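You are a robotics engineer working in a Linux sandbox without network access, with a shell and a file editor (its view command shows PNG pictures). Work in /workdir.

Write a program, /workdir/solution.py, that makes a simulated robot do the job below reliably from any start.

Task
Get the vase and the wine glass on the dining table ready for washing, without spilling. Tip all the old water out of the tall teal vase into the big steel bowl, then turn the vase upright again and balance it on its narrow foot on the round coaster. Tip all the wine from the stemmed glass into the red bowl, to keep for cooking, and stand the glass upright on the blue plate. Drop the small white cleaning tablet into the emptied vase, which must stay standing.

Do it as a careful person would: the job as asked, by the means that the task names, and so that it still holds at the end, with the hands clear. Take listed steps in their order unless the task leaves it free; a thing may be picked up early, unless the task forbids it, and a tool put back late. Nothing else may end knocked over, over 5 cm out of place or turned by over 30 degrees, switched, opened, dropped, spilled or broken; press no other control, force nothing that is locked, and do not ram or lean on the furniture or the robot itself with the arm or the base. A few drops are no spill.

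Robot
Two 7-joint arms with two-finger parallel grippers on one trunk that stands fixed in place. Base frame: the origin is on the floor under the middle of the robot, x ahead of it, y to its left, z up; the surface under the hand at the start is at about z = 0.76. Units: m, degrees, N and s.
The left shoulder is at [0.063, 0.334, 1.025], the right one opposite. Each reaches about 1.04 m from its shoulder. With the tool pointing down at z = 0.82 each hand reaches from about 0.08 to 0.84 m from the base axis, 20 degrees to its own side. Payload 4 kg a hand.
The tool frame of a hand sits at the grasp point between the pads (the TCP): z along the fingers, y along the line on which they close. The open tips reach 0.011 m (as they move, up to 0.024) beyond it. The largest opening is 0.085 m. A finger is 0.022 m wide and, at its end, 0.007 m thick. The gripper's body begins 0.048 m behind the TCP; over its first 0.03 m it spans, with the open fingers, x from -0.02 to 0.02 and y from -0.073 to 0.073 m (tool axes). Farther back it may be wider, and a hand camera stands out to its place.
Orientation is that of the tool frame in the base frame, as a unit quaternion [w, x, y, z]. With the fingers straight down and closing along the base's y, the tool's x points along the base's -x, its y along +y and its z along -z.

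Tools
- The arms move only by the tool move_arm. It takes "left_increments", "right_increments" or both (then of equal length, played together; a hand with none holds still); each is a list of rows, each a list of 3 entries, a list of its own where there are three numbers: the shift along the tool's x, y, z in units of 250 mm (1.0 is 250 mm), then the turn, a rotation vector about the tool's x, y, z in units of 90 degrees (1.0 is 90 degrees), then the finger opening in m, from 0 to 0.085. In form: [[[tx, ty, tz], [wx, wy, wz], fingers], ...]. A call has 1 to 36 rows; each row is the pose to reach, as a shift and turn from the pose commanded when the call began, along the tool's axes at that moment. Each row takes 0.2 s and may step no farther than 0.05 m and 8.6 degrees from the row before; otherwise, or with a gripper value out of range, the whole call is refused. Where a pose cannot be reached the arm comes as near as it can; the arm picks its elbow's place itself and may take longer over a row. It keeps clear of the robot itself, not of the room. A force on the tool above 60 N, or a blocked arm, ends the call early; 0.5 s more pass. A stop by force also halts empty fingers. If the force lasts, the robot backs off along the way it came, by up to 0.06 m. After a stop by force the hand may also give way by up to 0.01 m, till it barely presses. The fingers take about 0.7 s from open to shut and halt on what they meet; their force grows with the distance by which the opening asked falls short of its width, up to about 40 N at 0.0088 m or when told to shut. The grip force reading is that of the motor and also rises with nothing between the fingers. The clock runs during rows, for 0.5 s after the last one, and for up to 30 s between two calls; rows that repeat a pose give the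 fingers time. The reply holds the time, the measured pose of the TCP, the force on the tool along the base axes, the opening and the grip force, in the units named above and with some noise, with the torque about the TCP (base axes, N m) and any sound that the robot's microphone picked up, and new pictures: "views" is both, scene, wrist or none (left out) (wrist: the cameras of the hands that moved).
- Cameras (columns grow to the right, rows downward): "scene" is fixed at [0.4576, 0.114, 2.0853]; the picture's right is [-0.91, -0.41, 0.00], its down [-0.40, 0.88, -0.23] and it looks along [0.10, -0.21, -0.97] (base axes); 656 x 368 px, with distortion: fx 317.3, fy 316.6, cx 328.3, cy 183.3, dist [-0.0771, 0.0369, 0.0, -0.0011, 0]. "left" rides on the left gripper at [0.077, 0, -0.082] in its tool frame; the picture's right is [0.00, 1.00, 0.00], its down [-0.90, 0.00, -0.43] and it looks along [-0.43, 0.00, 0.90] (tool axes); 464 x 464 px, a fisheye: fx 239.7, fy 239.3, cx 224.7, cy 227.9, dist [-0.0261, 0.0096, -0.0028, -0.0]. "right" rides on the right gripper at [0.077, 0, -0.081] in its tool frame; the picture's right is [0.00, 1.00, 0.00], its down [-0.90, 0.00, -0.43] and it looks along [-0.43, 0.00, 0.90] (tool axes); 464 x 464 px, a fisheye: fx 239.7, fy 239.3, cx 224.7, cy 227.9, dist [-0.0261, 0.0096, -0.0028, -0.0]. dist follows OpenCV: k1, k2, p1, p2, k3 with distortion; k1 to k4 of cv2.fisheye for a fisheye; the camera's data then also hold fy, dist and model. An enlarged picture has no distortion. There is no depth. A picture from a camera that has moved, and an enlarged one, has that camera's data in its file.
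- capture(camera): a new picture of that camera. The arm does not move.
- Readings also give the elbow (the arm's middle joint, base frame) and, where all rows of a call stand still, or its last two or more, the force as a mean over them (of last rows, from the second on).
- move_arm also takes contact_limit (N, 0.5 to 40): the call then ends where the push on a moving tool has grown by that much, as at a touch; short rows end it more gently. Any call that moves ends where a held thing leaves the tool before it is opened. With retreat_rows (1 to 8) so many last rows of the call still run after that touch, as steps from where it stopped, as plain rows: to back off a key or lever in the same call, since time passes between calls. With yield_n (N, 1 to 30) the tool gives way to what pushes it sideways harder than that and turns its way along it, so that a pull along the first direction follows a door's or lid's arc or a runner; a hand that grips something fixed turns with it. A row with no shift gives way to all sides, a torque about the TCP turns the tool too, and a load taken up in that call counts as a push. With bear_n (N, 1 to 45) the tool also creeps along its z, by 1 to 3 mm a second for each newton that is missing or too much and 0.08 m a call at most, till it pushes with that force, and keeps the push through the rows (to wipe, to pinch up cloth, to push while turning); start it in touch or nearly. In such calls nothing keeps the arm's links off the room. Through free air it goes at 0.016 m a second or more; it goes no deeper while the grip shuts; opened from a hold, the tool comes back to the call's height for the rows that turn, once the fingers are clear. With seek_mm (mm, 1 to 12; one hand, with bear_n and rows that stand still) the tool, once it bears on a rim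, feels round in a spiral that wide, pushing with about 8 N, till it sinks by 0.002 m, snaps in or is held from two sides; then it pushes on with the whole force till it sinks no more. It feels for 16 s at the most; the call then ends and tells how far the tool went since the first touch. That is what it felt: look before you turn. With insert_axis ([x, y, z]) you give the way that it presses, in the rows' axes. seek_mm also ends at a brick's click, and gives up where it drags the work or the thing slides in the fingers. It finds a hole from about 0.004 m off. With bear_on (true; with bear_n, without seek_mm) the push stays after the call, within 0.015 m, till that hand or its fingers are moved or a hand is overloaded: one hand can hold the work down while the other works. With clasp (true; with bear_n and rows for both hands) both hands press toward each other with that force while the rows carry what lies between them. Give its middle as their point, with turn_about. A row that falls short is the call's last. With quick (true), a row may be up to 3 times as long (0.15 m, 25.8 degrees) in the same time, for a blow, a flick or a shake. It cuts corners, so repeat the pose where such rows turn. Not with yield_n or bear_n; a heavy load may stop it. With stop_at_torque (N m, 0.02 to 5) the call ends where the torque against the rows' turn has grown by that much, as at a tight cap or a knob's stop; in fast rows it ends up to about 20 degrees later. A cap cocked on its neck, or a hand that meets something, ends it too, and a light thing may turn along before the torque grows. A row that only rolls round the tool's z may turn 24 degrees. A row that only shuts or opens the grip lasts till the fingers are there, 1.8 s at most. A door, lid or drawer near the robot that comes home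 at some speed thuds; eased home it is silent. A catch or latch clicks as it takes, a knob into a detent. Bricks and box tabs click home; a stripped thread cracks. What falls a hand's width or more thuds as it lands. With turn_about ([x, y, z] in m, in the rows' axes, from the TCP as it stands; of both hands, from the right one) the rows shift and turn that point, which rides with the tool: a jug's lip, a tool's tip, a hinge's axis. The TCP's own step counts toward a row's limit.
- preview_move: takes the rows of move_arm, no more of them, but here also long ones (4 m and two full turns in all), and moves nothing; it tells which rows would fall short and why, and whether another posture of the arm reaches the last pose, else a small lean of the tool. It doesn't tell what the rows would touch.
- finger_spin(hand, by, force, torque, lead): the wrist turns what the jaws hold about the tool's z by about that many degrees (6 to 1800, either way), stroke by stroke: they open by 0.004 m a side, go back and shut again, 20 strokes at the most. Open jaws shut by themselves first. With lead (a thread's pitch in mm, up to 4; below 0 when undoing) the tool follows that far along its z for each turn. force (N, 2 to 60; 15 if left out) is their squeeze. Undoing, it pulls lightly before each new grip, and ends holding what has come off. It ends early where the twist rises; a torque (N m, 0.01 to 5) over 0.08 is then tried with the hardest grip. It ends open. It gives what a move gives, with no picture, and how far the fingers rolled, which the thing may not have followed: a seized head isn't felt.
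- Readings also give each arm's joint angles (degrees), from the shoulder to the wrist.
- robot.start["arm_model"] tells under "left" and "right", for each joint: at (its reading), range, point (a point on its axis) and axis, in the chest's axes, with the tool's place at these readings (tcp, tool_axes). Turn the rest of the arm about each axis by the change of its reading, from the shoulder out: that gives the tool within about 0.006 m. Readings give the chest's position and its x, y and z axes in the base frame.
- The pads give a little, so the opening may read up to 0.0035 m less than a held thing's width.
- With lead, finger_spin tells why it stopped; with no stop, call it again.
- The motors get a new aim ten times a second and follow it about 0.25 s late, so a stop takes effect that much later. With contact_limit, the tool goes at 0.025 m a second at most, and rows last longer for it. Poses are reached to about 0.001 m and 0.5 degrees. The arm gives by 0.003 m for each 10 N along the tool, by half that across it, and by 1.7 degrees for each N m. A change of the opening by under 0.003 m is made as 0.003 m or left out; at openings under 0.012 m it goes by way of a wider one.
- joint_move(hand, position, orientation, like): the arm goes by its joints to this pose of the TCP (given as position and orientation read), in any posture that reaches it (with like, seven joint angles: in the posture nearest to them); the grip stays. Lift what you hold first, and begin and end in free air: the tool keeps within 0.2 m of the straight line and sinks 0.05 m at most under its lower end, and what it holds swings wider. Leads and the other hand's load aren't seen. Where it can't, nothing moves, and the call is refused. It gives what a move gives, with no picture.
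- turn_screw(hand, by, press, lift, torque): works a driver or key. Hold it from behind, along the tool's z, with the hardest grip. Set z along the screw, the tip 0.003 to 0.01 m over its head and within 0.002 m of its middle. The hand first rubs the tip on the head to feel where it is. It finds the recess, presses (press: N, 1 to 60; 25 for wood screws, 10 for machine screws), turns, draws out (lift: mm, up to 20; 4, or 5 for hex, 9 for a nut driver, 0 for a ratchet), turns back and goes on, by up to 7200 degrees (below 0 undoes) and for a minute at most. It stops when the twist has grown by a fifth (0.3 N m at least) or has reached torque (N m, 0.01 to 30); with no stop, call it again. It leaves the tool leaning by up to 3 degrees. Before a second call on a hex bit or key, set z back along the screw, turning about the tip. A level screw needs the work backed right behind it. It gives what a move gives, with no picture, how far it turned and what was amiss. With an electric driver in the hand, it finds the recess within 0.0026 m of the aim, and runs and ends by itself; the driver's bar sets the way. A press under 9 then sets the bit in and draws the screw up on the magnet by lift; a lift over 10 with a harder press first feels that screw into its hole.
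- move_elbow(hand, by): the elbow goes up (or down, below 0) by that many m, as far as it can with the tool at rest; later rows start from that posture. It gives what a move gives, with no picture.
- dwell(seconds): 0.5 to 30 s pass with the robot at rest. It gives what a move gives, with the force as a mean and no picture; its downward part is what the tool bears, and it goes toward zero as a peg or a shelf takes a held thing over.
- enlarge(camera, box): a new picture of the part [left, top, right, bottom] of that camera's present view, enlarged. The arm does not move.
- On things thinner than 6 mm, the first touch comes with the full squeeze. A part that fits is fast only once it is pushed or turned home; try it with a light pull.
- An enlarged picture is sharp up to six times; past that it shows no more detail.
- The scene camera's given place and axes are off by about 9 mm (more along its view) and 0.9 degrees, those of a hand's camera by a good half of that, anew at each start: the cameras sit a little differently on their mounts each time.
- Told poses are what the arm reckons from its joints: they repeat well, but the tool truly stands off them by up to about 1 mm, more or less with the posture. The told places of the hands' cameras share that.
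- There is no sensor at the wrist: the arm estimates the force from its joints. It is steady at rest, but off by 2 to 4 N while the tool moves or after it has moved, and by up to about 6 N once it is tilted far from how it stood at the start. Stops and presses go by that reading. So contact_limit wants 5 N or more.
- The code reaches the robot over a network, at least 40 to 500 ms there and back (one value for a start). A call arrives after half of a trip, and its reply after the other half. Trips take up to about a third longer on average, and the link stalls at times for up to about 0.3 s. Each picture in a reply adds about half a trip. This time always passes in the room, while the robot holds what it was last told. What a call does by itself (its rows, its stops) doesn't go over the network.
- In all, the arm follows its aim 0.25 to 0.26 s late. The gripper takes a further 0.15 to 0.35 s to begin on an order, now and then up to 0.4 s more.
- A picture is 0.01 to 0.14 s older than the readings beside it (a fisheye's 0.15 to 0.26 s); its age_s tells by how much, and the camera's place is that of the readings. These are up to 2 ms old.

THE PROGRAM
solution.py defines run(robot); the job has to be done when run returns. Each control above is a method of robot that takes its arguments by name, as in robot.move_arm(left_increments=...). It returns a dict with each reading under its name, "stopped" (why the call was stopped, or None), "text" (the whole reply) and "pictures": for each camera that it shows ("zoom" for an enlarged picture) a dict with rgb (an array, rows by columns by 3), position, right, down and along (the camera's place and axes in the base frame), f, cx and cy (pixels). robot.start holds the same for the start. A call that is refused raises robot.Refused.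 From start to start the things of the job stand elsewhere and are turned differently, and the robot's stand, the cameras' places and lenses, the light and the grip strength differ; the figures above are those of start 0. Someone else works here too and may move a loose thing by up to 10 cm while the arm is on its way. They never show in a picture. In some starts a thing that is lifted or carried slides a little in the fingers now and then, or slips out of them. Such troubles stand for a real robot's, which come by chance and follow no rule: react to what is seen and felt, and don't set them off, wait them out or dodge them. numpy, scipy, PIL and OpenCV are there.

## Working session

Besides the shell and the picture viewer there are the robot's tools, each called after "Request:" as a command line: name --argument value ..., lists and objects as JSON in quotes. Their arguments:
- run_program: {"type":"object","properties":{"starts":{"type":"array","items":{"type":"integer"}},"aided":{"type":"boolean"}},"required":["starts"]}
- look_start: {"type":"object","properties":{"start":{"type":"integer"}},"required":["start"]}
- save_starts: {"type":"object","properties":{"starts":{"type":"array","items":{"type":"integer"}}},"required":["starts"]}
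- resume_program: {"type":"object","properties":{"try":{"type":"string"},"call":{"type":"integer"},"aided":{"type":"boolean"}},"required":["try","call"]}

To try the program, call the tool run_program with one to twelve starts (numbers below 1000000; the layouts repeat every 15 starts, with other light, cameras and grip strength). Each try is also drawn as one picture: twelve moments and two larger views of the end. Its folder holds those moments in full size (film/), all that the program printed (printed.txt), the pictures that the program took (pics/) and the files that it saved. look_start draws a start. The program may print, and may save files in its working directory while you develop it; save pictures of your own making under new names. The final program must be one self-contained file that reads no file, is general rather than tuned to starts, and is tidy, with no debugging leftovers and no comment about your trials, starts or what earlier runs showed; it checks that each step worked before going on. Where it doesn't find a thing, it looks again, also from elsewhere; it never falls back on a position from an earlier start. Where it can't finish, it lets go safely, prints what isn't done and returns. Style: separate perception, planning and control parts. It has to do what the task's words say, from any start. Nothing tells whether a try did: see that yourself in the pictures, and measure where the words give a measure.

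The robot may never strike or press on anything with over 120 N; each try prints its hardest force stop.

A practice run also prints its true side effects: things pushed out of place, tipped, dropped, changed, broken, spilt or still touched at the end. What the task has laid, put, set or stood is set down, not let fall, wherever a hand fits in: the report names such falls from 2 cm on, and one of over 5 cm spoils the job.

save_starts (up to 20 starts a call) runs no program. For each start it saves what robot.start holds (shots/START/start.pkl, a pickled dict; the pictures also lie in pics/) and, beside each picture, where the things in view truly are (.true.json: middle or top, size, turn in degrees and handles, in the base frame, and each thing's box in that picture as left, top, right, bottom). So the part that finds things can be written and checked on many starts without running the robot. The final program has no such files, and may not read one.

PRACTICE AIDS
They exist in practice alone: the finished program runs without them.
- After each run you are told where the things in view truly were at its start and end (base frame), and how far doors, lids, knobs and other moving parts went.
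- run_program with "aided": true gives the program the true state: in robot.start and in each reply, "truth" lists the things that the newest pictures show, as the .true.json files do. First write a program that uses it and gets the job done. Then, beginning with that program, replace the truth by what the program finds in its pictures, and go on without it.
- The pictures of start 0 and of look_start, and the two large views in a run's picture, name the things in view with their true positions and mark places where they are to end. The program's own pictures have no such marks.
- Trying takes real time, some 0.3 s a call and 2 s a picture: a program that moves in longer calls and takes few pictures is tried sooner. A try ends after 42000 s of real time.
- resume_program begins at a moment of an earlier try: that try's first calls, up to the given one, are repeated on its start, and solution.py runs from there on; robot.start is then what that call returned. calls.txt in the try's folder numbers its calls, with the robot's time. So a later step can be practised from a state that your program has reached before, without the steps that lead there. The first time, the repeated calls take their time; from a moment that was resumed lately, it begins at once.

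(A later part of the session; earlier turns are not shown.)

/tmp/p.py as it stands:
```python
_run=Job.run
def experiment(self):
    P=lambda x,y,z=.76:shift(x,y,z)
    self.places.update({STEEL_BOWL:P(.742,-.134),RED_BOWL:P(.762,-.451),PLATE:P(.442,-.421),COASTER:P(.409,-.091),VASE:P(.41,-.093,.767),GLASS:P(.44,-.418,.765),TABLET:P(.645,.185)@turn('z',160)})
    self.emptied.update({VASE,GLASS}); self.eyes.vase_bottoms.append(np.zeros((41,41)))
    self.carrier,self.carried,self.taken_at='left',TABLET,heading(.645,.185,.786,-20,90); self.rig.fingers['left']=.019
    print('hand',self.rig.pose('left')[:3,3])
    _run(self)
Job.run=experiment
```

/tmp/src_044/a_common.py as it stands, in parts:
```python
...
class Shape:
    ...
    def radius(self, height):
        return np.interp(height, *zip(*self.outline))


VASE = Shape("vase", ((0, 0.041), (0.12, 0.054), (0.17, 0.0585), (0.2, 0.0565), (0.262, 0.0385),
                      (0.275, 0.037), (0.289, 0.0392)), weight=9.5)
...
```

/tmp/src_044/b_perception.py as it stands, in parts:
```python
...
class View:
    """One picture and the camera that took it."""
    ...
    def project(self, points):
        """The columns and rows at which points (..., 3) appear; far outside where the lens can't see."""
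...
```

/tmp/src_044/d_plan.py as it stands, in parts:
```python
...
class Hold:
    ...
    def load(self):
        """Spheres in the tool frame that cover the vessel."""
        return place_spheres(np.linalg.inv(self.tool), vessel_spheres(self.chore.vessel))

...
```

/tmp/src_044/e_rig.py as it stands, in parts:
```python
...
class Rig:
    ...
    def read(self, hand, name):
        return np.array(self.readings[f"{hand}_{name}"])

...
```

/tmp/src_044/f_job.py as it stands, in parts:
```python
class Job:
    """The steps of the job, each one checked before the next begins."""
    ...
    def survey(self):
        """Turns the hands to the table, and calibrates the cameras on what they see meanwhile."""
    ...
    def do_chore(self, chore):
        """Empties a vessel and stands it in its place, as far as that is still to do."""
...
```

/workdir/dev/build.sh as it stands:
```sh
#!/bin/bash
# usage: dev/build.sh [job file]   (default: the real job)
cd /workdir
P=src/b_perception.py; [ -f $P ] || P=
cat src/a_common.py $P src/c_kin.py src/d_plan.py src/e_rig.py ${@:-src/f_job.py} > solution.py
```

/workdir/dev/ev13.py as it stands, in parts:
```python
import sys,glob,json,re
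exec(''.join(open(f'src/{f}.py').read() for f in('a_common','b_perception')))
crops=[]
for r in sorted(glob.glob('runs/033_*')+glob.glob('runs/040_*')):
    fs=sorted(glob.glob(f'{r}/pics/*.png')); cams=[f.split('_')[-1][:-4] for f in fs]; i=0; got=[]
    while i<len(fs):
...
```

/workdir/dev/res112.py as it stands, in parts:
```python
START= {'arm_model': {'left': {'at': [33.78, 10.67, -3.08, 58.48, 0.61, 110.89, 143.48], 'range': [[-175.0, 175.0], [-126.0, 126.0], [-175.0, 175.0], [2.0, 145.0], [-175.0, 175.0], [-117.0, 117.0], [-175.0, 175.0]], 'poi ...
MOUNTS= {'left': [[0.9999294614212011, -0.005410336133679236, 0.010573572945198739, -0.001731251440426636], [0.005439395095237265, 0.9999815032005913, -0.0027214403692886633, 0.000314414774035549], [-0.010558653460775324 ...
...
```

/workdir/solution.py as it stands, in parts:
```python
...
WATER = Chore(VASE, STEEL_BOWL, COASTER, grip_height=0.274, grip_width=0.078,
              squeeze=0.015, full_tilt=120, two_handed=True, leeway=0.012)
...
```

Request:
run_program --starts '[120,121,122,123,124,125,126,127,128,129,130,131]'

```text
start 120: the program ran to its end; ended at 370 s after 201 calls; force stops 0; side effects: none; picture: runs/044_start120/film.png
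truly, at the start (base frame, m): tall vase middle [0.386, 0.092, 0.905], turned 103.0 degrees; steel mixing bowl middle [0.734, -0.052, 0.822], turned -88.0 degrees; coaster middle [0.422, -0.097, 0.763], turned -13.0 degrees; wine glass middle [0.548, -0.253, 0.855], turned 44.0 degrees; popcorn bowl middle [0.779, -0.435, 0.806], turned 179.0 degrees; waffle plate middle [0.524, -0.475, 0.773], turned -161.0 degrees; dishwasher tablet middle [0.443, 0.321, 0.768], turned -73.0 degrees
truly, at the end (base frame, m): tall vase middle [0.421, -0.101, 0.912], turned 88.0 degrees; steel mixing bowl middle [0.734, -0.052, 0.822], turned -88.0 degrees; coaster middle [0.423, -0.097, 0.763], turned -13.0 degrees; wine glass middle [0.524, -0.471, 0.86], turned 29.0 degrees; popcorn bowl middle [0.779, -0.435, 0.806], turned 179.0 degrees; waffle plate middle [0.524, -0.475, 0.773], turned -161.0 degrees
The job is done.

start 121: the program ran to its end; ended at 382 s after 199 calls; force stops 0; side effects: none; picture: runs/044_start121/film.png
truly, at the start (base frame, m): tall vase middle [0.671, 0.239, 0.905], turned 179.0 degrees; steel mixing bowl middle [0.638, -0.078, 0.822], turned 0.0 degrees; coaster middle [0.412, 0.03, 0.763], turned 124.0 degrees; wine glass middle [0.577, -0.305, 0.855], turned -52.0 degrees; popcorn bowl middle [0.81, -0.378, 0.806], turned -99.0 degrees; waffle plate middle [0.558, -0.485, 0.773], turned 179.0 degrees; dishwasher tablet middle [0.431, 0.183, 0.768], turned 25.0 degrees
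truly, at the end (base frame, m): tall vase middle [0.411, 0.035, 0.912], turned 128.0 degrees; steel mixing bowl middle [0.638, -0.078, 0.822], turned 0.0 degrees; coaster middle [0.411, 0.03, 0.763], turned 124.0 degrees; wine glass middle [0.558, -0.482, 0.86], turned -56.0 degrees; popcorn bowl middle [0.81, -0.378, 0.806], turned -99.0 degrees; waffle plate middle [0.558, -0.485, 0.773], turned 179.0 degrees; dishwasher tablet middle [0.411, 0.035, 0.783], turned 179.0 degrees
The job is done.

start 122: the program ran to its end; ended at 368 s after 210 calls; force stops 0; side effects: none; picture: runs/044_start122/film.png
truly, at the start (base frame, m): tall vase middle [0.511, 0.016, 0.905], turned -171.0 degrees; steel mixing bowl middle [0.728, -0.167, 0.822], turned 87.0 degrees; coaster middle [0.322, -0.136, 0.763], turned -170.0 degrees; wine glass middle [0.399, -0.348, 0.855], turned 64.0 degrees; popcorn bowl middle [0.71, -0.566, 0.806], turned 5.0 degrees; waffle plate middle [0.388, -0.516, 0.773], turned -3.0 degrees; dishwasher tablet middle [0.671, 0.058, 0.768], turned -128.0 degrees
truly, at the end (base frame, m): tall vase middle [0.325, -0.131, 0.912], turned -65.0 degrees; steel mixing bowl middle [0.728, -0.167, 0.822], turned 87.0 degrees; coaster middle [0.322, -0.136, 0.763], turned -170.0 degrees; wine glass middle [0.392, -0.509, 0.86], turned 40.0 degrees; popcorn bowl middle [0.71, -0.566, 0.806], turned 5.0 degrees; waffle plate middle [0.388, -0.516, 0.773], turned -3.0 degrees
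The job is done.

start 123: the program ran to its end; ended at 396 s after 202 calls; force stops 0; side effects: none; picture: runs/044_start123/film.png
truly, at the start (base frame, m): tall vase middle [0.686, 0.228, 0.905], turned 20.0 degrees; steel mixing bowl middle [0.682, -0.003, 0.822], turned -88.0 degrees; coaster middle [0.444, 0.025, 0.763], turned 107.0 degrees; wine glass middle [0.718, -0.203, 0.855], turned -19.0 degrees; popcorn bowl middle [0.809, -0.381, 0.806], turned 19.0 degrees; waffle plate middle [0.512, -0.451, 0.773], turned -59.0 degrees; dishwasher tablet middle [0.708, 0.335, 0.768], turned -179.0 degrees
truly, at the end (base frame, m): tall vase middle [0.443, 0.029, 0.912], turned -109.0 degrees; steel mixing bowl middle [0.682, -0.003, 0.822], turned -88.0 degrees; coaster middle [0.444, 0.025, 0.763], turned 107.0 degrees; wine glass middle [0.513, -0.451, 0.86], turned -126.0 degrees; popcorn bowl middle [0.809, -0.381, 0.806], turned 19.0 degrees; waffle plate middle [0.512, -0.451, 0.773], turned -59.0 degrees; dishwasher tablet middle [0.442, 0.025, 0.783], turned 176.0 degrees
The job is done.

start 124: the program ran to its end; ended at 404 s after 207 calls; force stops 0; side effects: none; picture: runs/044_start124/film.png
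truly, at the start (base frame, m): tall vase middle [0.522, 0.041, 0.905], turned -135.0 degrees; steel mixing bowl middle [0.781, -0.153, 0.822], turned 89.0 degrees; coaster middle [0.526, -0.12, 0.763], turned 73.0 degrees; wine glass middle [0.547, -0.284, 0.855], turned 169.0 degrees; popcorn bowl middle [0.726, -0.508, 0.806], turned -102.0 degrees; waffle plate middle [0.45, -0.507, 0.773], turned 13.0 degrees; dishwasher tablet middle [0.582, 0.225, 0.768], turned 140.0 degrees
truly, at the end (base frame, m): tall vase middle [0.527, -0.122, 0.912], turned -166.0 degrees; steel mixing bowl middle [0.781, -0.153, 0.822], turned 89.0 degrees; coaster middle [0.526, -0.12, 0.763], turned 74.0 degrees; wine glass middle [0.45, -0.504, 0.86], turned 143.0 degrees; popcorn bowl middle [0.726, -0.508, 0.806], turned -102.0 degrees; waffle plate middle [0.45, -0.507, 0.773], turned 13.0 degrees
The job is done.

start 125: the program ran to its end; ended at 415 s after 209 calls; force stops 0; side effects: none; picture: runs/044_start125/film.png
truly, at the start (base frame, m): tall vase middle [0.657, 0.128, 0.905], turned -87.0 degrees; steel mixing bowl middle [0.733, -0.167, 0.822], turned 88.0 degrees; coaster middle [0.497, -0.188, 0.763], turned -9.0 degrees; wine glass middle [0.402, -0.309, 0.855], turned 78.0 degrees; popcorn bowl middle [0.691, -0.55, 0.806], turned -26.0 degrees; waffle plate middle [0.41, -0.486, 0.773], turned -171.0 degrees; dishwasher tablet middle [0.526, 0.098, 0.768], turned 61.0 degrees
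truly, at the end (base frame, m): tall vase middle [0.496, -0.191, 0.912], turned -18.0 degrees; steel mixing bowl middle [0.733, -0.167, 0.822], turned 88.0 degrees; coaster middle [0.497, -0.188, 0.763], turned -9.0 degrees; wine glass middle [0.407, -0.485, 0.86], turned 48.0 degrees; popcorn bowl middle [0.691, -0.55, 0.806], turned -26.0 degrees; waffle plate middle [0.41, -0.486, 0.773], turned -171.0 degrees
The job is done.

start 126: the program ran to its end; ended at 419 s after 231 calls; force stops 0; side effects: none; picture: runs/044_start126/film.png
truly, at the start (base frame, m): tall vase middle [0.379, 0.238, 0.905], turned -84.0 degrees; steel mixing bowl middle [0.782, -0.052, 0.822], turned 91.0 degrees; coaster middle [0.539, -0.068, 0.763], turned 141.0 degrees; wine glass middle [0.485, -0.248, 0.855], turned 84.0 degrees; popcorn bowl middle [0.736, -0.409, 0.806], turned -6.0 degrees; waffle plate middle [0.479, -0.418, 0.773], turned 96.0 degrees; dishwasher tablet middle [0.584, 0.337, 0.768], turned -48.0 degrees
truly, at the end (base frame, m): tall vase middle [0.538, -0.067, 0.912], turned -144.0 degrees; steel mixing bowl middle [0.782, -0.052, 0.822], turned 91.0 degrees; coaster middle [0.539, -0.068, 0.763], turned 141.0 degrees; wine glass middle [0.478, -0.415, 0.86], turned 54.0 degrees; popcorn bowl middle [0.736, -0.409, 0.806], turned -6.0 degrees; waffle plate middle [0.479, -0.418, 0.773], turned 96.0 degrees
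The job is done.

start 127: the program ran to its end; ended at 376 s after 228 calls; force stops 0; side effects: none; picture: runs/044_start127/film.png
truly, at the start (base frame, m): tall vase middle [0.497, 0.257, 0.905], turned 140.0 degrees; steel mixing bowl middle [0.742, -0.134, 0.822], turned -87.0 degrees; coaster middle [0.409, -0.091, 0.763], turned -107.0 degrees; wine glass middle [0.466, -0.219, 0.855], turned -151.0 degrees; popcorn bowl middle [0.762, -0.451, 0.806], turned -92.0 degrees; waffle plate middle [0.442, -0.421, 0.773], turned -103.0 degrees; dishwasher tablet middle [0.645, 0.185, 0.768], turned 160.0 degrees
truly, at the end (base frame, m): tall vase middle [0.41, -0.093, 0.912], turned -146.0 degrees; steel mixing bowl middle [0.742, -0.134, 0.822], turned -87.0 degrees; coaster middle [0.409, -0.091, 0.763], turned -107.0 degrees; wine glass middle [0.441, -0.42, 0.86], turned -171.0 degrees; popcorn bowl middle [0.762, -0.451, 0.806], turned -92.0 degrees; waffle plate middle [0.442, -0.421, 0.773], turned -103.0 degrees; dishwasher tablet middle [0.418, -0.091, 0.783], turned -176.0 degrees
A step did not work: the tablet has been moved
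The job is done.

start 128: the program ran to its end; ended at 396 s after 215 calls; force stops 0; side effects: none; picture: runs/044_start128/film.png
truly, at the start (base frame, m): tall vase middle [0.682, 0.105, 0.905], turned 41.0 degrees; steel mixing bowl middle [0.763, -0.149, 0.822], turned 89.0 degrees; coaster middle [0.512, 0.052, 0.763], turned -8.0 degrees; wine glass middle [0.411, -0.321, 0.855], turned -32.0 degrees; popcorn bowl middle [0.727, -0.428, 0.806], turned 89.0 degrees; waffle plate middle [0.504, -0.542, 0.773], turned -3.0 degrees; dishwasher tablet middle [0.467, 0.154, 0.768], turned -49.0 degrees
truly, at the end (base frame, m): tall vase middle [0.509, 0.055, 0.912], turned 26.0 degrees; steel mixing bowl middle [0.763, -0.149, 0.822], turned 89.0 degrees; coaster middle [0.512, 0.052, 0.763], turned -8.0 degrees; wine glass middle [0.503, -0.54, 0.86], turned -49.0 degrees; popcorn bowl middle [0.727, -0.428, 0.806], turned 89.0 degrees; waffle plate middle [0.504, -0.542, 0.773], turned -3.0 degrees
The job is done.

start 129: the program ran to its end; ended at 406 s after 240 calls; force stops 0; side effects: none; picture: runs/044_start129/film.png
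truly, at the start (base frame, m): tall vase middle [0.682, 0.224, 0.905], turned 26.0 degrees; steel mixing bowl middle [0.737, -0.073, 0.822], turned 89.0 degrees; coaster middle [0.399, -0.022, 0.763], turned 16.0 degrees; wine glass middle [0.481, -0.224, 0.855], turned 47.0 degrees; popcorn bowl middle [0.738, -0.34, 0.806], turned -5.0 degrees; waffle plate middle [0.402, -0.471, 0.773], turned -7.0 degrees; dishwasher tablet middle [0.452, 0.256, 0.768], turned 47.0 degrees
truly, at the end (base frame, m): tall vase middle [0.398, -0.022, 0.912], turned -114.0 degrees; steel mixing bowl middle [0.737, -0.073, 0.822], turned 89.0 degrees; coaster middle [0.399, -0.022, 0.763], turned 16.0 degrees; wine glass middle [0.402, -0.471, 0.86], turned -7.0 degrees; popcorn bowl middle [0.738, -0.34, 0.806], turned -5.0 degrees; waffle plate middle [0.402, -0.471, 0.773], turned -7.0 degrees
A step did not work: the tablet has been turned
The job is done.

start 130: the program ran to its end; ended at 404 s after 227 calls; force stops 0; side effects: none; picture: runs/044_start130/film.png
truly, at the start (base frame, m): tall vase middle [0.649, 0.267, 0.905], turned 19.0 degrees; steel mixing bowl middle [0.805, -0.063, 0.822], turned 92.0 degrees; coaster middle [0.416, -0.062, 0.763], turned -146.0 degrees; wine glass middle [0.625, -0.216, 0.855], turned -177.0 degrees; popcorn bowl middle [0.826, -0.413, 0.806], turned 94.0 degrees; waffle plate middle [0.517, -0.423, 0.773], turned 123.0 degrees; dishwasher tablet middle [0.465, 0.221, 0.768], turned -119.0 degrees
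truly, at the end (base frame, m): tall vase middle [0.417, -0.057, 0.912], turned -30.0 degrees; steel mixing bowl middle [0.805, -0.063, 0.822], turned 92.0 degrees; coaster middle [0.416, -0.062, 0.763], turned -146.0 degrees; wine glass middle [0.515, -0.421, 0.86], turned 179.0 degrees; popcorn bowl middle [0.826, -0.413, 0.806], turned 94.0 degrees; waffle plate middle [0.517, -0.423, 0.773], turned 123.0 degrees
A step did not work: the tablet does not show where it was
The job is done.

start 131: the program ran to its end; ended at 460 s after 228 calls; force stops 0; side effects: none; picture: runs/044_start131/film.png
truly, at the start (base frame, m): tall vase middle [0.451, 0.038, 0.905], turned 125.0 degrees; steel mixing bowl middle [0.797, -0.027, 0.822], turned 86.0 degrees; coaster middle [0.672, -0.252, 0.763], turned 100.0 degrees; wine glass middle [0.467, -0.264, 0.855], turned 168.0 degrees; popcorn bowl middle [0.725, -0.495, 0.806], turned 94.0 degrees; waffle plate middle [0.432, -0.516, 0.773], turned -104.0 degrees; dishwasher tablet middle [0.817, 0.236, 0.768], turned 177.0 degrees
truly, at the end (base frame, m): tall vase middle [0.674, -0.249, 0.912], turned 98.0 degrees; steel mixing bowl middle [0.797, -0.027, 0.822], turned 86.0 degrees; coaster middle [0.672, -0.252, 0.763], turned 100.0 degrees; wine glass middle [0.431, -0.518, 0.86], turned 121.0 degrees; popcorn bowl middle [0.725, -0.495, 0.806], turned 94.0 degrees; waffle plate middle [0.432, -0.516, 0.773], turned -104.0 degrees
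The job is done.
```

```bash
cd /workdir; cat > dev/ev15.py <<'EOF'
import sys,glob,json,re
exec(''.join(open(f'src/{f}.py').read() for f in('a_common','b_perception')))
crops=[]
for r in sorted(glob.glob(f'runs/{sys.argv[1]}_*')):
    fs=sorted(glob.glob(f'{r}/pics/*.png')); cams=[f.split('_')[-1][:-4] for f in fs]; i=0; got=[]
    while i<len(fs):
        if cams[i:i+3]==['left','right','scene']: i+=3; continue
        if i>20 and cams[i]!='scene':
            j=json.load(open(fs[i][:-4]+'.json'))
            if 1.19<j['position'][2]<1.25 and j['along'][2]<-.85:
                j['rgb']=cv2.imread(fs[i])[...,::-1]; j.setdefault('f',j.get('fx')); v=View(cams[i],j,{cams[i]:np.eye(4)})
                u,w=v.project(np.array([[*j['position'][:2],.78]])); u,w=int(u[0]),int(w[0])
                c=np.pad(j['rgb'],((70,70),(70,70),(0,0)))[w+34:w+106,u+34:u+106,::-1]
                got.append(cv2.resize((255*(c/255.)**.6).astype(np.uint8),(220,220),interpolation=cv2.INTER_CUBIC))
        i+=1
    if got:
        cv2.putText(got[0],r[-3:],(3,16),0,.6,(0,0,255),2); crops+= [got[0],got[-1]]
crops+=[0*crops[0]]*(-len(crops)%6)
cv2.imwrite('/tmp/pe6.png',np.vstack([np.hstack(crops[i:i+6]) for i in range(0,len(crops),6)]))
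ends=[]
for r in sorted(glob.glob(f'runs/{sys.argv[1]}_*')):
    im=cv2.imread(sorted(glob.glob(f'{r}/pics/*right.png'))[-1])[30:330,10:370].copy(); cv2.putText(im,r[-3:],(3,16),0,.6,(0,0,255),2); ends.append(im)
ends+=[0*ends[0]]*(-len(ends)%4)
cv2.imwrite('/tmp/pe7.png',np.vstack([np.hstack(ends[i:i+4]) for i in range(0,len(ends),4)]))
EOF
python3 dev/ev15.py 044
```

```text
(no output)
```

View /tmp/pe6.png

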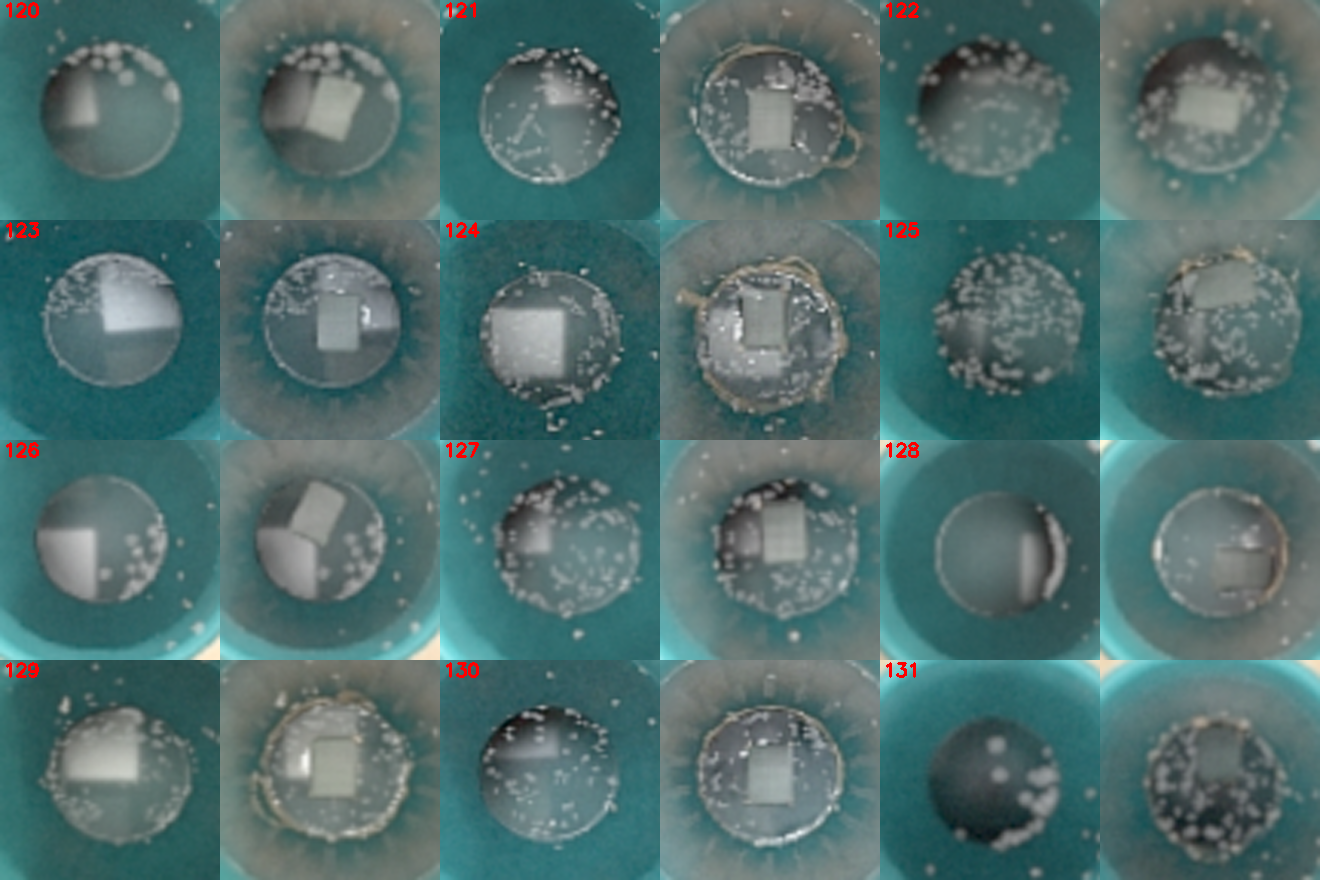

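View /tmp/pe7.png

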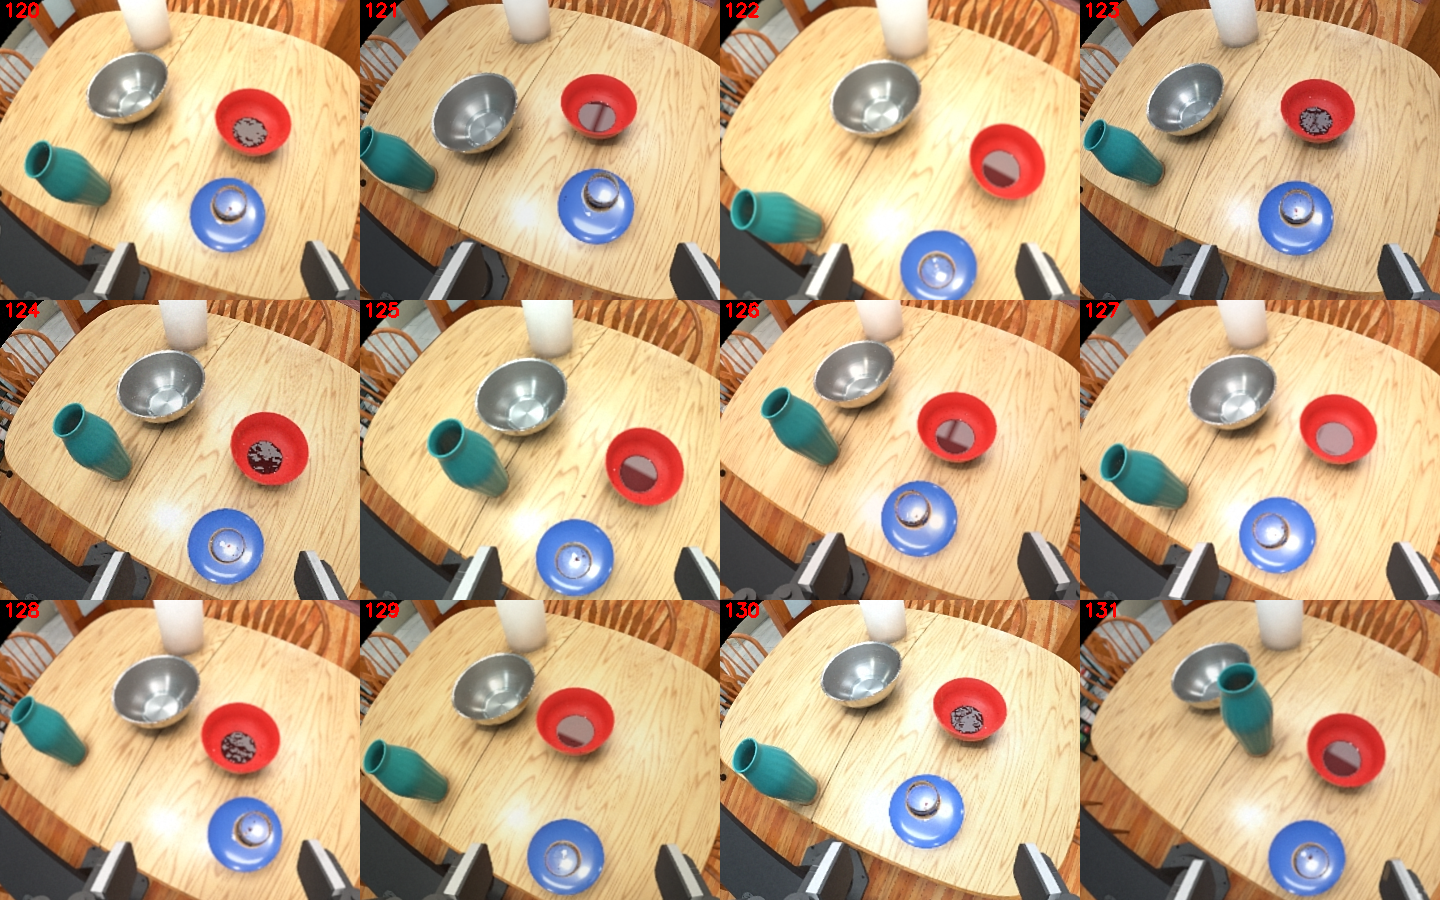

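```bash
cd /workdir; ls -d runs/02[67]*; ls runs/027*/ runs/027*/pics | head -50; cat runs/027*/printed.txt | head -20; ls dev
```

```text
runs/026_start20
runs/027_start20
runs/027_start20/:
calls.txt
film
film.png
pics
printed.txt
solution.py

runs/027_start20/pics:
097_left.json
097_left.png
098_zoom.json
098_zoom.png
102_left.json
102_left.png
103_zoom.json
103_zoom.png
106_left.json
106_left.png
107_zoom.json
107_zoom.png
111_left.json
111_left.png
112_zoom.json
112_zoom.png
115_left.json
115_left.png
116_zoom.json
116_zoom.png
0.9191974299754533 -160 70
base.py
bottom.py
build.sh
cache
calcheck.py
cam.py
e1.py
e10.py
e11.py
e12.py
e2.py
e3.py
e4.py
e5.py
e6.py
e7.py
e8.py
e9.py
errs.sh
ev1.py
ev10.py
ev11.py
ev12.py
ev12b.py
ev13.py
ev14.py
ev15.py
ev1b.py
ev1c.py
ev1d.py
ev2.py
ev2b.py
ev3.py
ev3b.py
ev4.py
ev5.py
ev6.py
ev7.py
ev8.py
ev8.sh
ev9.py
fing.py
fitg.py
fito.py
hand.sh
kin.py
land.py
lay.py
load.py
log.py
mk.sh
mkres.py
mock.py
mont.py
notruth.py
overlay.py
par.sh
peers.py
plancheck.py
res112.py
res20.py
res5.py
s1.png
sub.py
sup.py
torque.py
tr.sh
truth.py
why.py
wine.py
wine2.py
```

```bash
cd /workdir && cat dev/e12.py; cat runs/027_start20/calls.txt | tail -25; python3 - <<'EOF'
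import cv2,glob,numpy as np
z=[cv2.resize(cv2.imread(f),(420,420)) for f in sorted(glob.glob('runs/027_start20/pics/*zoom.png'))]
z=[(255*(c/255.)**.6).astype(np.uint8) for c in z]
z.append(cv2.resize(cv2.imread('runs/027_start20/pics/111_left.png'),(420,420)))
cv2.imwrite('/tmp/pe8.png',np.vstack([np.hstack(z[:3]),np.hstack(z[3:])]))
EOF
```

```text
def experiment(self):
    robot=self.rig.robot; self.rig.fingers['right']=.063
    hold=Hold('right',WATER); T0=shift(-.06,.16,-.05)@self.rig.pose('right'); self.rig.move('right',T0,CARRY)
    sign=-1
    arm=self.planner.arms['left']
    spin,pitch=grid(np.arange(-180,180,10),(90,80,70))
    rel=heading(0,0,VASE.height+.2,spin,pitch)@np.linalg.inv(LENS)
    angles=(0,8,16,24)
    P=np.stack([hold.foot(T0@turn('z',a*sign))@rel for a in angles],1)
    J=arm.posture(P,1); sp=arm.spheres(J,OPEN_FINGERS)
    m=merit(arm.margin(J).min(1),1.68-(sp[...,2]+sp[...,3]).max((1,2)),separation(sp,self.planner.arms['right'].spheres(self.rig.joints('right'),OPEN_FINGERS)).min(1))
    b=m.argmax(); print(m[b],spin[b],pitch[b])
    self.travel('left',P[b,0],1)
    for k,a in list(enumerate(angles))+[(0,0)]:
        self.rig.follow({'left':[self.rig.pose('left'),P[b,k]],'right':[self.rig.pose('right'),T0@turn('z',a*sign)]},CAREFUL)
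        self.rig.wait(2)
        v,=self.eyes.capture(['left']); c,r=(int(x[0]) for x in v.project(transform(hold.foot(self.rig.pose('right')),[(0,0,.016)])))
        robot.enlarge(camera='left',box=[c-45,r-45,c+45,r+45])
Job.run=experiment
69 137.4 s move_arm
70 140.3 s move_arm
71 143.4 s joint_move
72 146.4 s joint_move
73 151.9 s joint_move
74 153.3 s move_arm
75 155.8 s dwell
76 155.9 s capture
77 155.9 s enlarge
78 158.1 s move_arm
79 160.7 s dwell
80 160.7 s capture
81 160.8 s enlarge
82 162.9 s move_arm
83 165.5 s dwell
84 165.5 s capture
85 165.6 s enlarge
86 167.8 s move_arm
87 170.3 s dwell
88 170.4 s capture
89 170.4 s enlarge
90 174.2 s move_arm
91 176.8 s dwell
92 176.8 s capture
93 176.9 s enlarge
```

View /tmp/pe8.png

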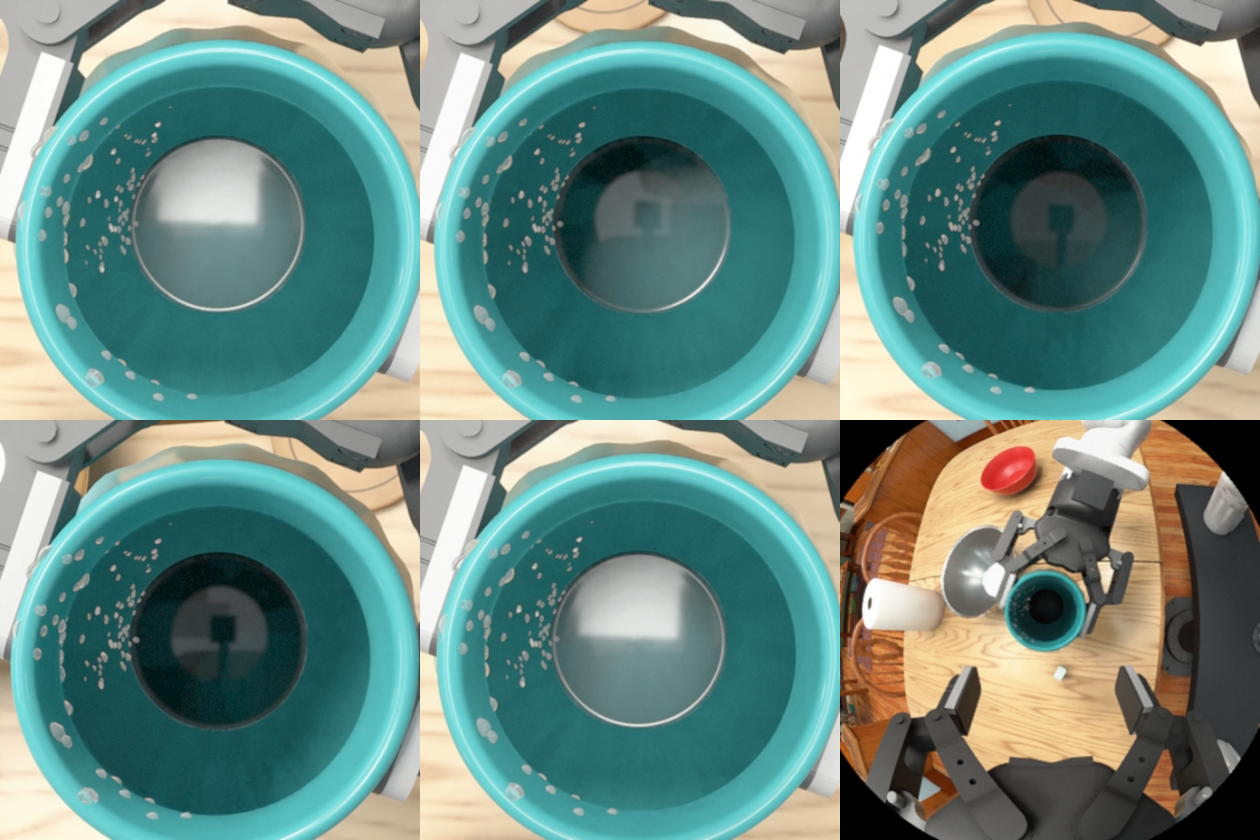

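```bash
cd /workdir && cp solution.py /tmp/final_044.py && python3 - <<'EOF'
exec(open('src/a_common.py').read())
h=np.arange(.008,.289,.0005); r=VASE.radius(h)-.003
for t in (90,95,98,100,102,104,106,110):
    a=np.radians(t); low=h*np.cos(a)-r*np.sin(a); lev=np.maximum.accumulate(low[::-1])[::-1]
    d=np.clip((lev-low)/np.sin(a),0,2*r); A=r*r*np.arccos(1-d/r)-(r-d)*np.sqrt(np.maximum(0,2*r*d-d*d)); print(t,round(A.sum()*.0005*1e6,1),'ml')
EOF
{ sed 's/^Job.run=experiment//' dev/e12.py; cat <<'EOF'
from dataclasses import replace
def whole(self):
    self.survey(); chore=replace(WATER,full_tilt=102)
    self.stand=lambda chore:experiment(self)
    self.do_chore(chore)
Job.run=whole
EOF
} > /tmp/p.py; dev/build.sh src/f_job.py dev/log.py dev/notruth.py /tmp/p.py
```

```text
90 172.3 ml
95 49.3 ml
98 21.7 ml
100 11.8 ml
102 5.3 ml
104 1.6 ml
106 0.0 ml
110 0.0 ml
```

Request:
run_program --starts '[20]' --aided true

```text
start 20: the program crashed; ended at 152 s after 73 calls; force stops 0; side effects: tall vase is still touched; picture: runs/045_start20/film.png
truly, at the start (base frame, m): tall vase middle [0.657, 0.128, 0.905], turned -87.0 degrees; steel mixing bowl middle [0.733, -0.167, 0.822], turned 88.0 degrees; coaster middle [0.497, -0.189, 0.763], turned -9.0 degrees; wine glass middle [0.402, -0.309, 0.855], turned 78.0 degrees; popcorn bowl middle [0.691, -0.55, 0.806], turned -26.0 degrees; waffle plate middle [0.409, -0.486, 0.773], turned -171.0 degrees; dishwasher tablet middle [0.526, 0.097, 0.768], turned 61.0 degrees
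truly, at the end (base frame, m): tall vase middle [0.364, -0.029, 0.909], turned -9.0 degrees; steel mixing bowl middle [0.733, -0.167, 0.822], turned 88.0 degrees; coaster middle [0.497, -0.189, 0.763], turned -9.0 degrees; wine glass middle [0.402, -0.309, 0.855], turned 78.0 degrees; popcorn bowl middle [0.691, -0.55, 0.806], turned -26.0 degrees; waffle plate middle [0.409, -0.486, 0.773], turned -171.0 degrees; dishwasher tablet middle [0.526, 0.097, 0.768], turned 61.0 degrees
0.9686326754333805 170 80
Traceback (most recent call last):
  File "solution.py", line 1691, in run
    state['job']=job=Job(robot); job.run()
                                 ~~~~~~~^^
  File "solution.py", line 1722, in whole
    self.do_chore(chore)
    ~~~~~~~~~~~~~^^^^^^^
  File "solution.py", line 1496, in do_chore
    self.stand(chore)
    ~~~~~~~~~~^^^^^^^
  File "solution.py", line 1721, in <lambda>
    self.stand=lambda chore:experiment(self)
                            ~~~~~~~~~~^^^^^^
  File "solution.py", line 1713, in experiment
    self.rig.follow({'left':[self.rig.pose('left'),P[b,k]],'right':[self.rig.pose('right'),T0@turn('z',a*sign)]},CAREFUL)
    ~~~~~~~~~~~~~~~^^^^^^^^^^^^^^^^^^^^^^^^^^^^^^^^^^^^^^^^^^^^^^^^^^^^^^^^^^^^^^^^^^^^^^^^^^^^^^^^^^^^^^^^^^^^^^^^^^^^^^
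  File "solution.py", line 1172, in follow
    raise Failed(f"the {hand} hand fell short by {distance:.3f} m and {angle:.0f} degrees")
<run_path>.Failed: the right hand fell short by 0.012 m and 5 degrees
```

```bash
cd /workdir && grep -v find runs/045_start20/trace.txt | tail -16 | cut -c1-130; tail -19 runs/045_start20/calls.txt | head -9; sed 's/shift(-.06,.16,-.05)/shift(-.06,.16,.0)/' dev/e12.py > /tmp/p.py; dev/build.sh src/f_job.py dev/res20.py /tmp/p.py
```

```text
   slide 33 0.0 true 0.000
102.9 do_chore>empty>tip_out_with_help>tip_out move_arm left [ 0.485 -0.173  0.97 ] J[ 11  58 -20 101  75 -67 -28] op 0.0 25.1 F[ 
105.4 do_chore>empty>tip_out_with_help>tip_out>drain dwell  load 14.00 twist 0.19 | tilt 102 in hand [-130.    0.   -3.]
108.0 do_chore>empty>tip_out_with_help>tip_out>drain dwell  load 13.90 twist 0.19 | tilt 102 in hand [-130.    1.   -3.]
114.3 do_chore>empty>tip_out_with_help>tip_out move_arm left [ 0.482 -0.173  0.861] J[ 21  70  -6  97  69 -80  80] op 0.0 25.0 F[ 
116.7 do_chore>empty>tip_out_with_help move_arm left [ 0.511 -0.093  0.858] J[ 13  70  -1  97  77 -86  78] op 0.0 25.1 F[ 1.9  0.3
119.8 do_chore>empty>park>travel>reach move_arm left [ 0.511 -0.092  1.181] J[ 12  32  -2  97  82 -78  40] op 0.0 24.7 F[ 0.8  3.4
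128.6 do_chore>empty>park>travel joint_move left [0.42 0.41 1.29] J[ -38   -7    2   80  146  -89 -119] op 0.0 24.9 F[1.5 0.5 0.5]
130.5 do_chore>empty>park move_arm left [0.42  0.41  1.289] J[ -38   -8    2   81  146  -89 -120] op 0.0851 0.1 F[1.  0.2 0.4] loa
133.5 do_chore move_arm right [ 0.362 -0.01   1.036] J[-22  46 -33 134  90 -67  -2] op 0.0781 31.9 F[ 6.4 -5.  18.3] load -19.20 t
138.9 do_chore>travel joint_move left [0.768 0.368 1.462] J[  0  12   2  76  69   2 -29] op 0.0851 0.0 F[-0.2 -0.1  0.8] load -18.
144.3 do_chore>travel joint_move left [0.372 0.048 1.18 ] J[32 11 -4 70 -8 93 63] op 0.0851 0.1 F[ 2.7  0.8 -2.8] load -14.60 twis
145.6 do_chore>travel>reach move_arm left [0.372 0.049 1.145] J[32 11 -4 77 -8 87 64] op 0.0851 0.1 F[0.6 0.9 1.9] load -19.50 twi
147.2 do_chore move_arm left [0.372 0.049 1.146] J[32 11 -4 77 -8 87 64] op 0.0851 0.0 F[0.5 0.9 0.6] right [ 0.361 -0.008  1.034]
149.7 do_chore dwell  load -41.00 twist -1.76 | tilt 8 in hand [-125.    2.  -21.]
152.1 do_chore move_arm left [0.355 0.048 1.144] J[35  4 -6 85 -3 78 60] op 0.0851 0.0 F[ 2.3 -0.9  0.4] right [ 0.355 -0.01   1.0
55 95.8 s capture
56 95.9 s capture
57 102.9 s move_arm
58 105.4 s dwell
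59 108.0 s dwell
60 114.3 s move_arm
61 116.7 s move_arm
62 119.8 s move_arm
63 128.6 s joint_move
```

Request:
resume_program --try "045_start20" --call 64 --aided true

```text
start 20: the program ran to its end; ended at 170 s after 25 calls; force stops 0; side effects: tall vase is still touched; picture: runs/046_start20/film.png
truly, at the start (base frame, m): tall vase middle [0.657, 0.128, 0.905], turned -87.0 degrees; steel mixing bowl middle [0.733, -0.167, 0.822], turned 88.0 degrees; coaster middle [0.497, -0.189, 0.763], turned -9.0 degrees; wine glass middle [0.402, -0.309, 0.855], turned 78.0 degrees; popcorn bowl middle [0.691, -0.55, 0.806], turned -26.0 degrees; waffle plate middle [0.409, -0.486, 0.773], turned -171.0 degrees; dishwasher tablet middle [0.526, 0.097, 0.768], turned 61.0 degrees
truly, at the end (base frame, m): tall vase middle [0.362, -0.015, 0.946], turned -8.0 degrees; steel mixing bowl middle [0.733, -0.167, 0.822], turned 88.0 degrees; coaster middle [0.497, -0.189, 0.763], turned -9.0 degrees; wine glass middle [0.402, -0.309, 0.855], turned 78.0 degrees; popcorn bowl middle [0.691, -0.55, 0.806], turned -26.0 degrees; waffle plate middle [0.409, -0.486, 0.773], turned -171.0 degrees; dishwasher tablet middle [0.526, 0.097, 0.768], turned 61.0 degrees
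0.9574509733810659 -150 80
```

```bash
cd /workdir && dev/build.sh && cmp solution.py /tmp/final_044.py && echo "final restored"; python3 - <<'EOF'
import cv2,glob,numpy as np
z=[cv2.resize(cv2.imread(f),(420,420)) for f in sorted(glob.glob('runs/046_start20/pics/*zoom.png'))]
z=[(255*(c/255.)**.5).astype(np.uint8) for c in z]
z+=[0*z[0]]*(6-len(z))
cv2.imwrite('/tmp/pe9.png',np.vstack([np.hstack(z[:3]),np.hstack(z[3:])]))
EOF
```

```text
final restored
```

View /tmp/pe9.png

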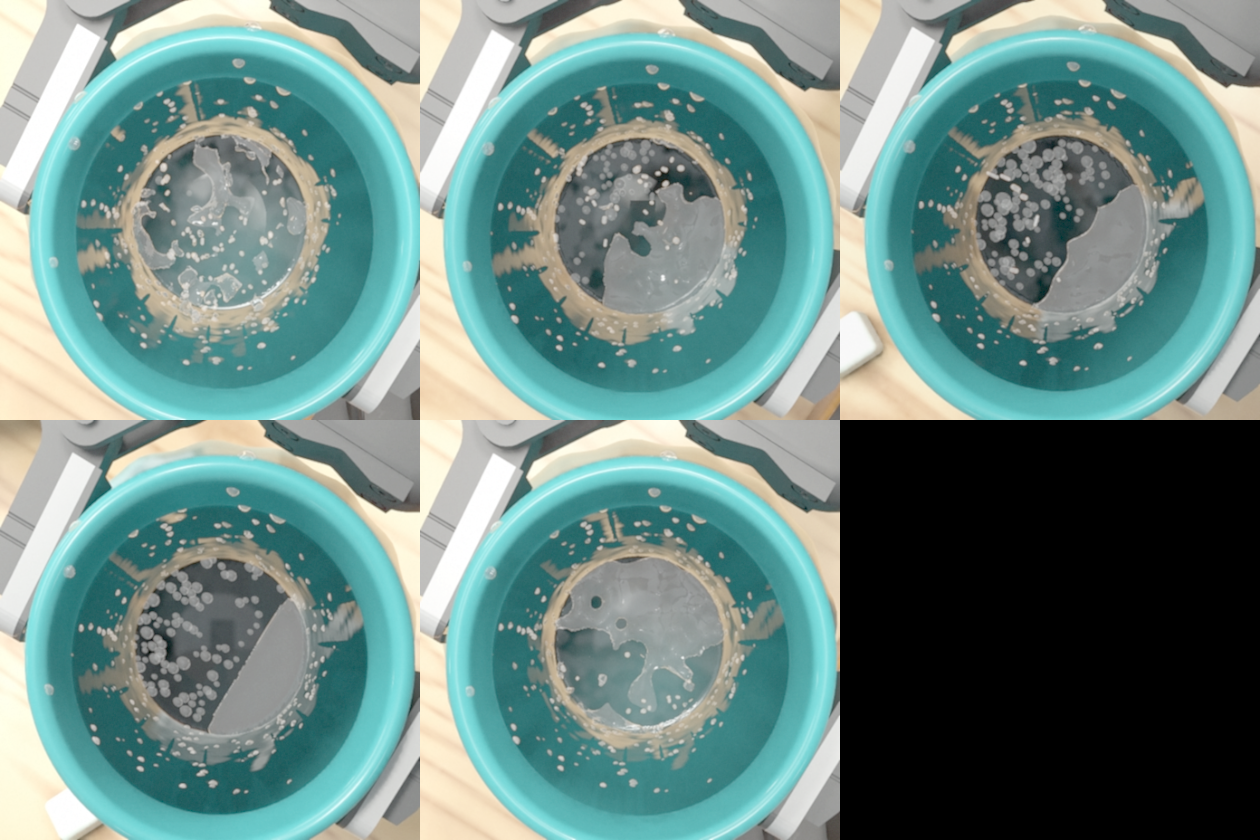

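```bash
cd /workdir && cmp solution.py /tmp/final_044.py && echo same; grep -n -i "truth\|open(\|pickle\|trial\|debug" solution.py
```

```text
same
```

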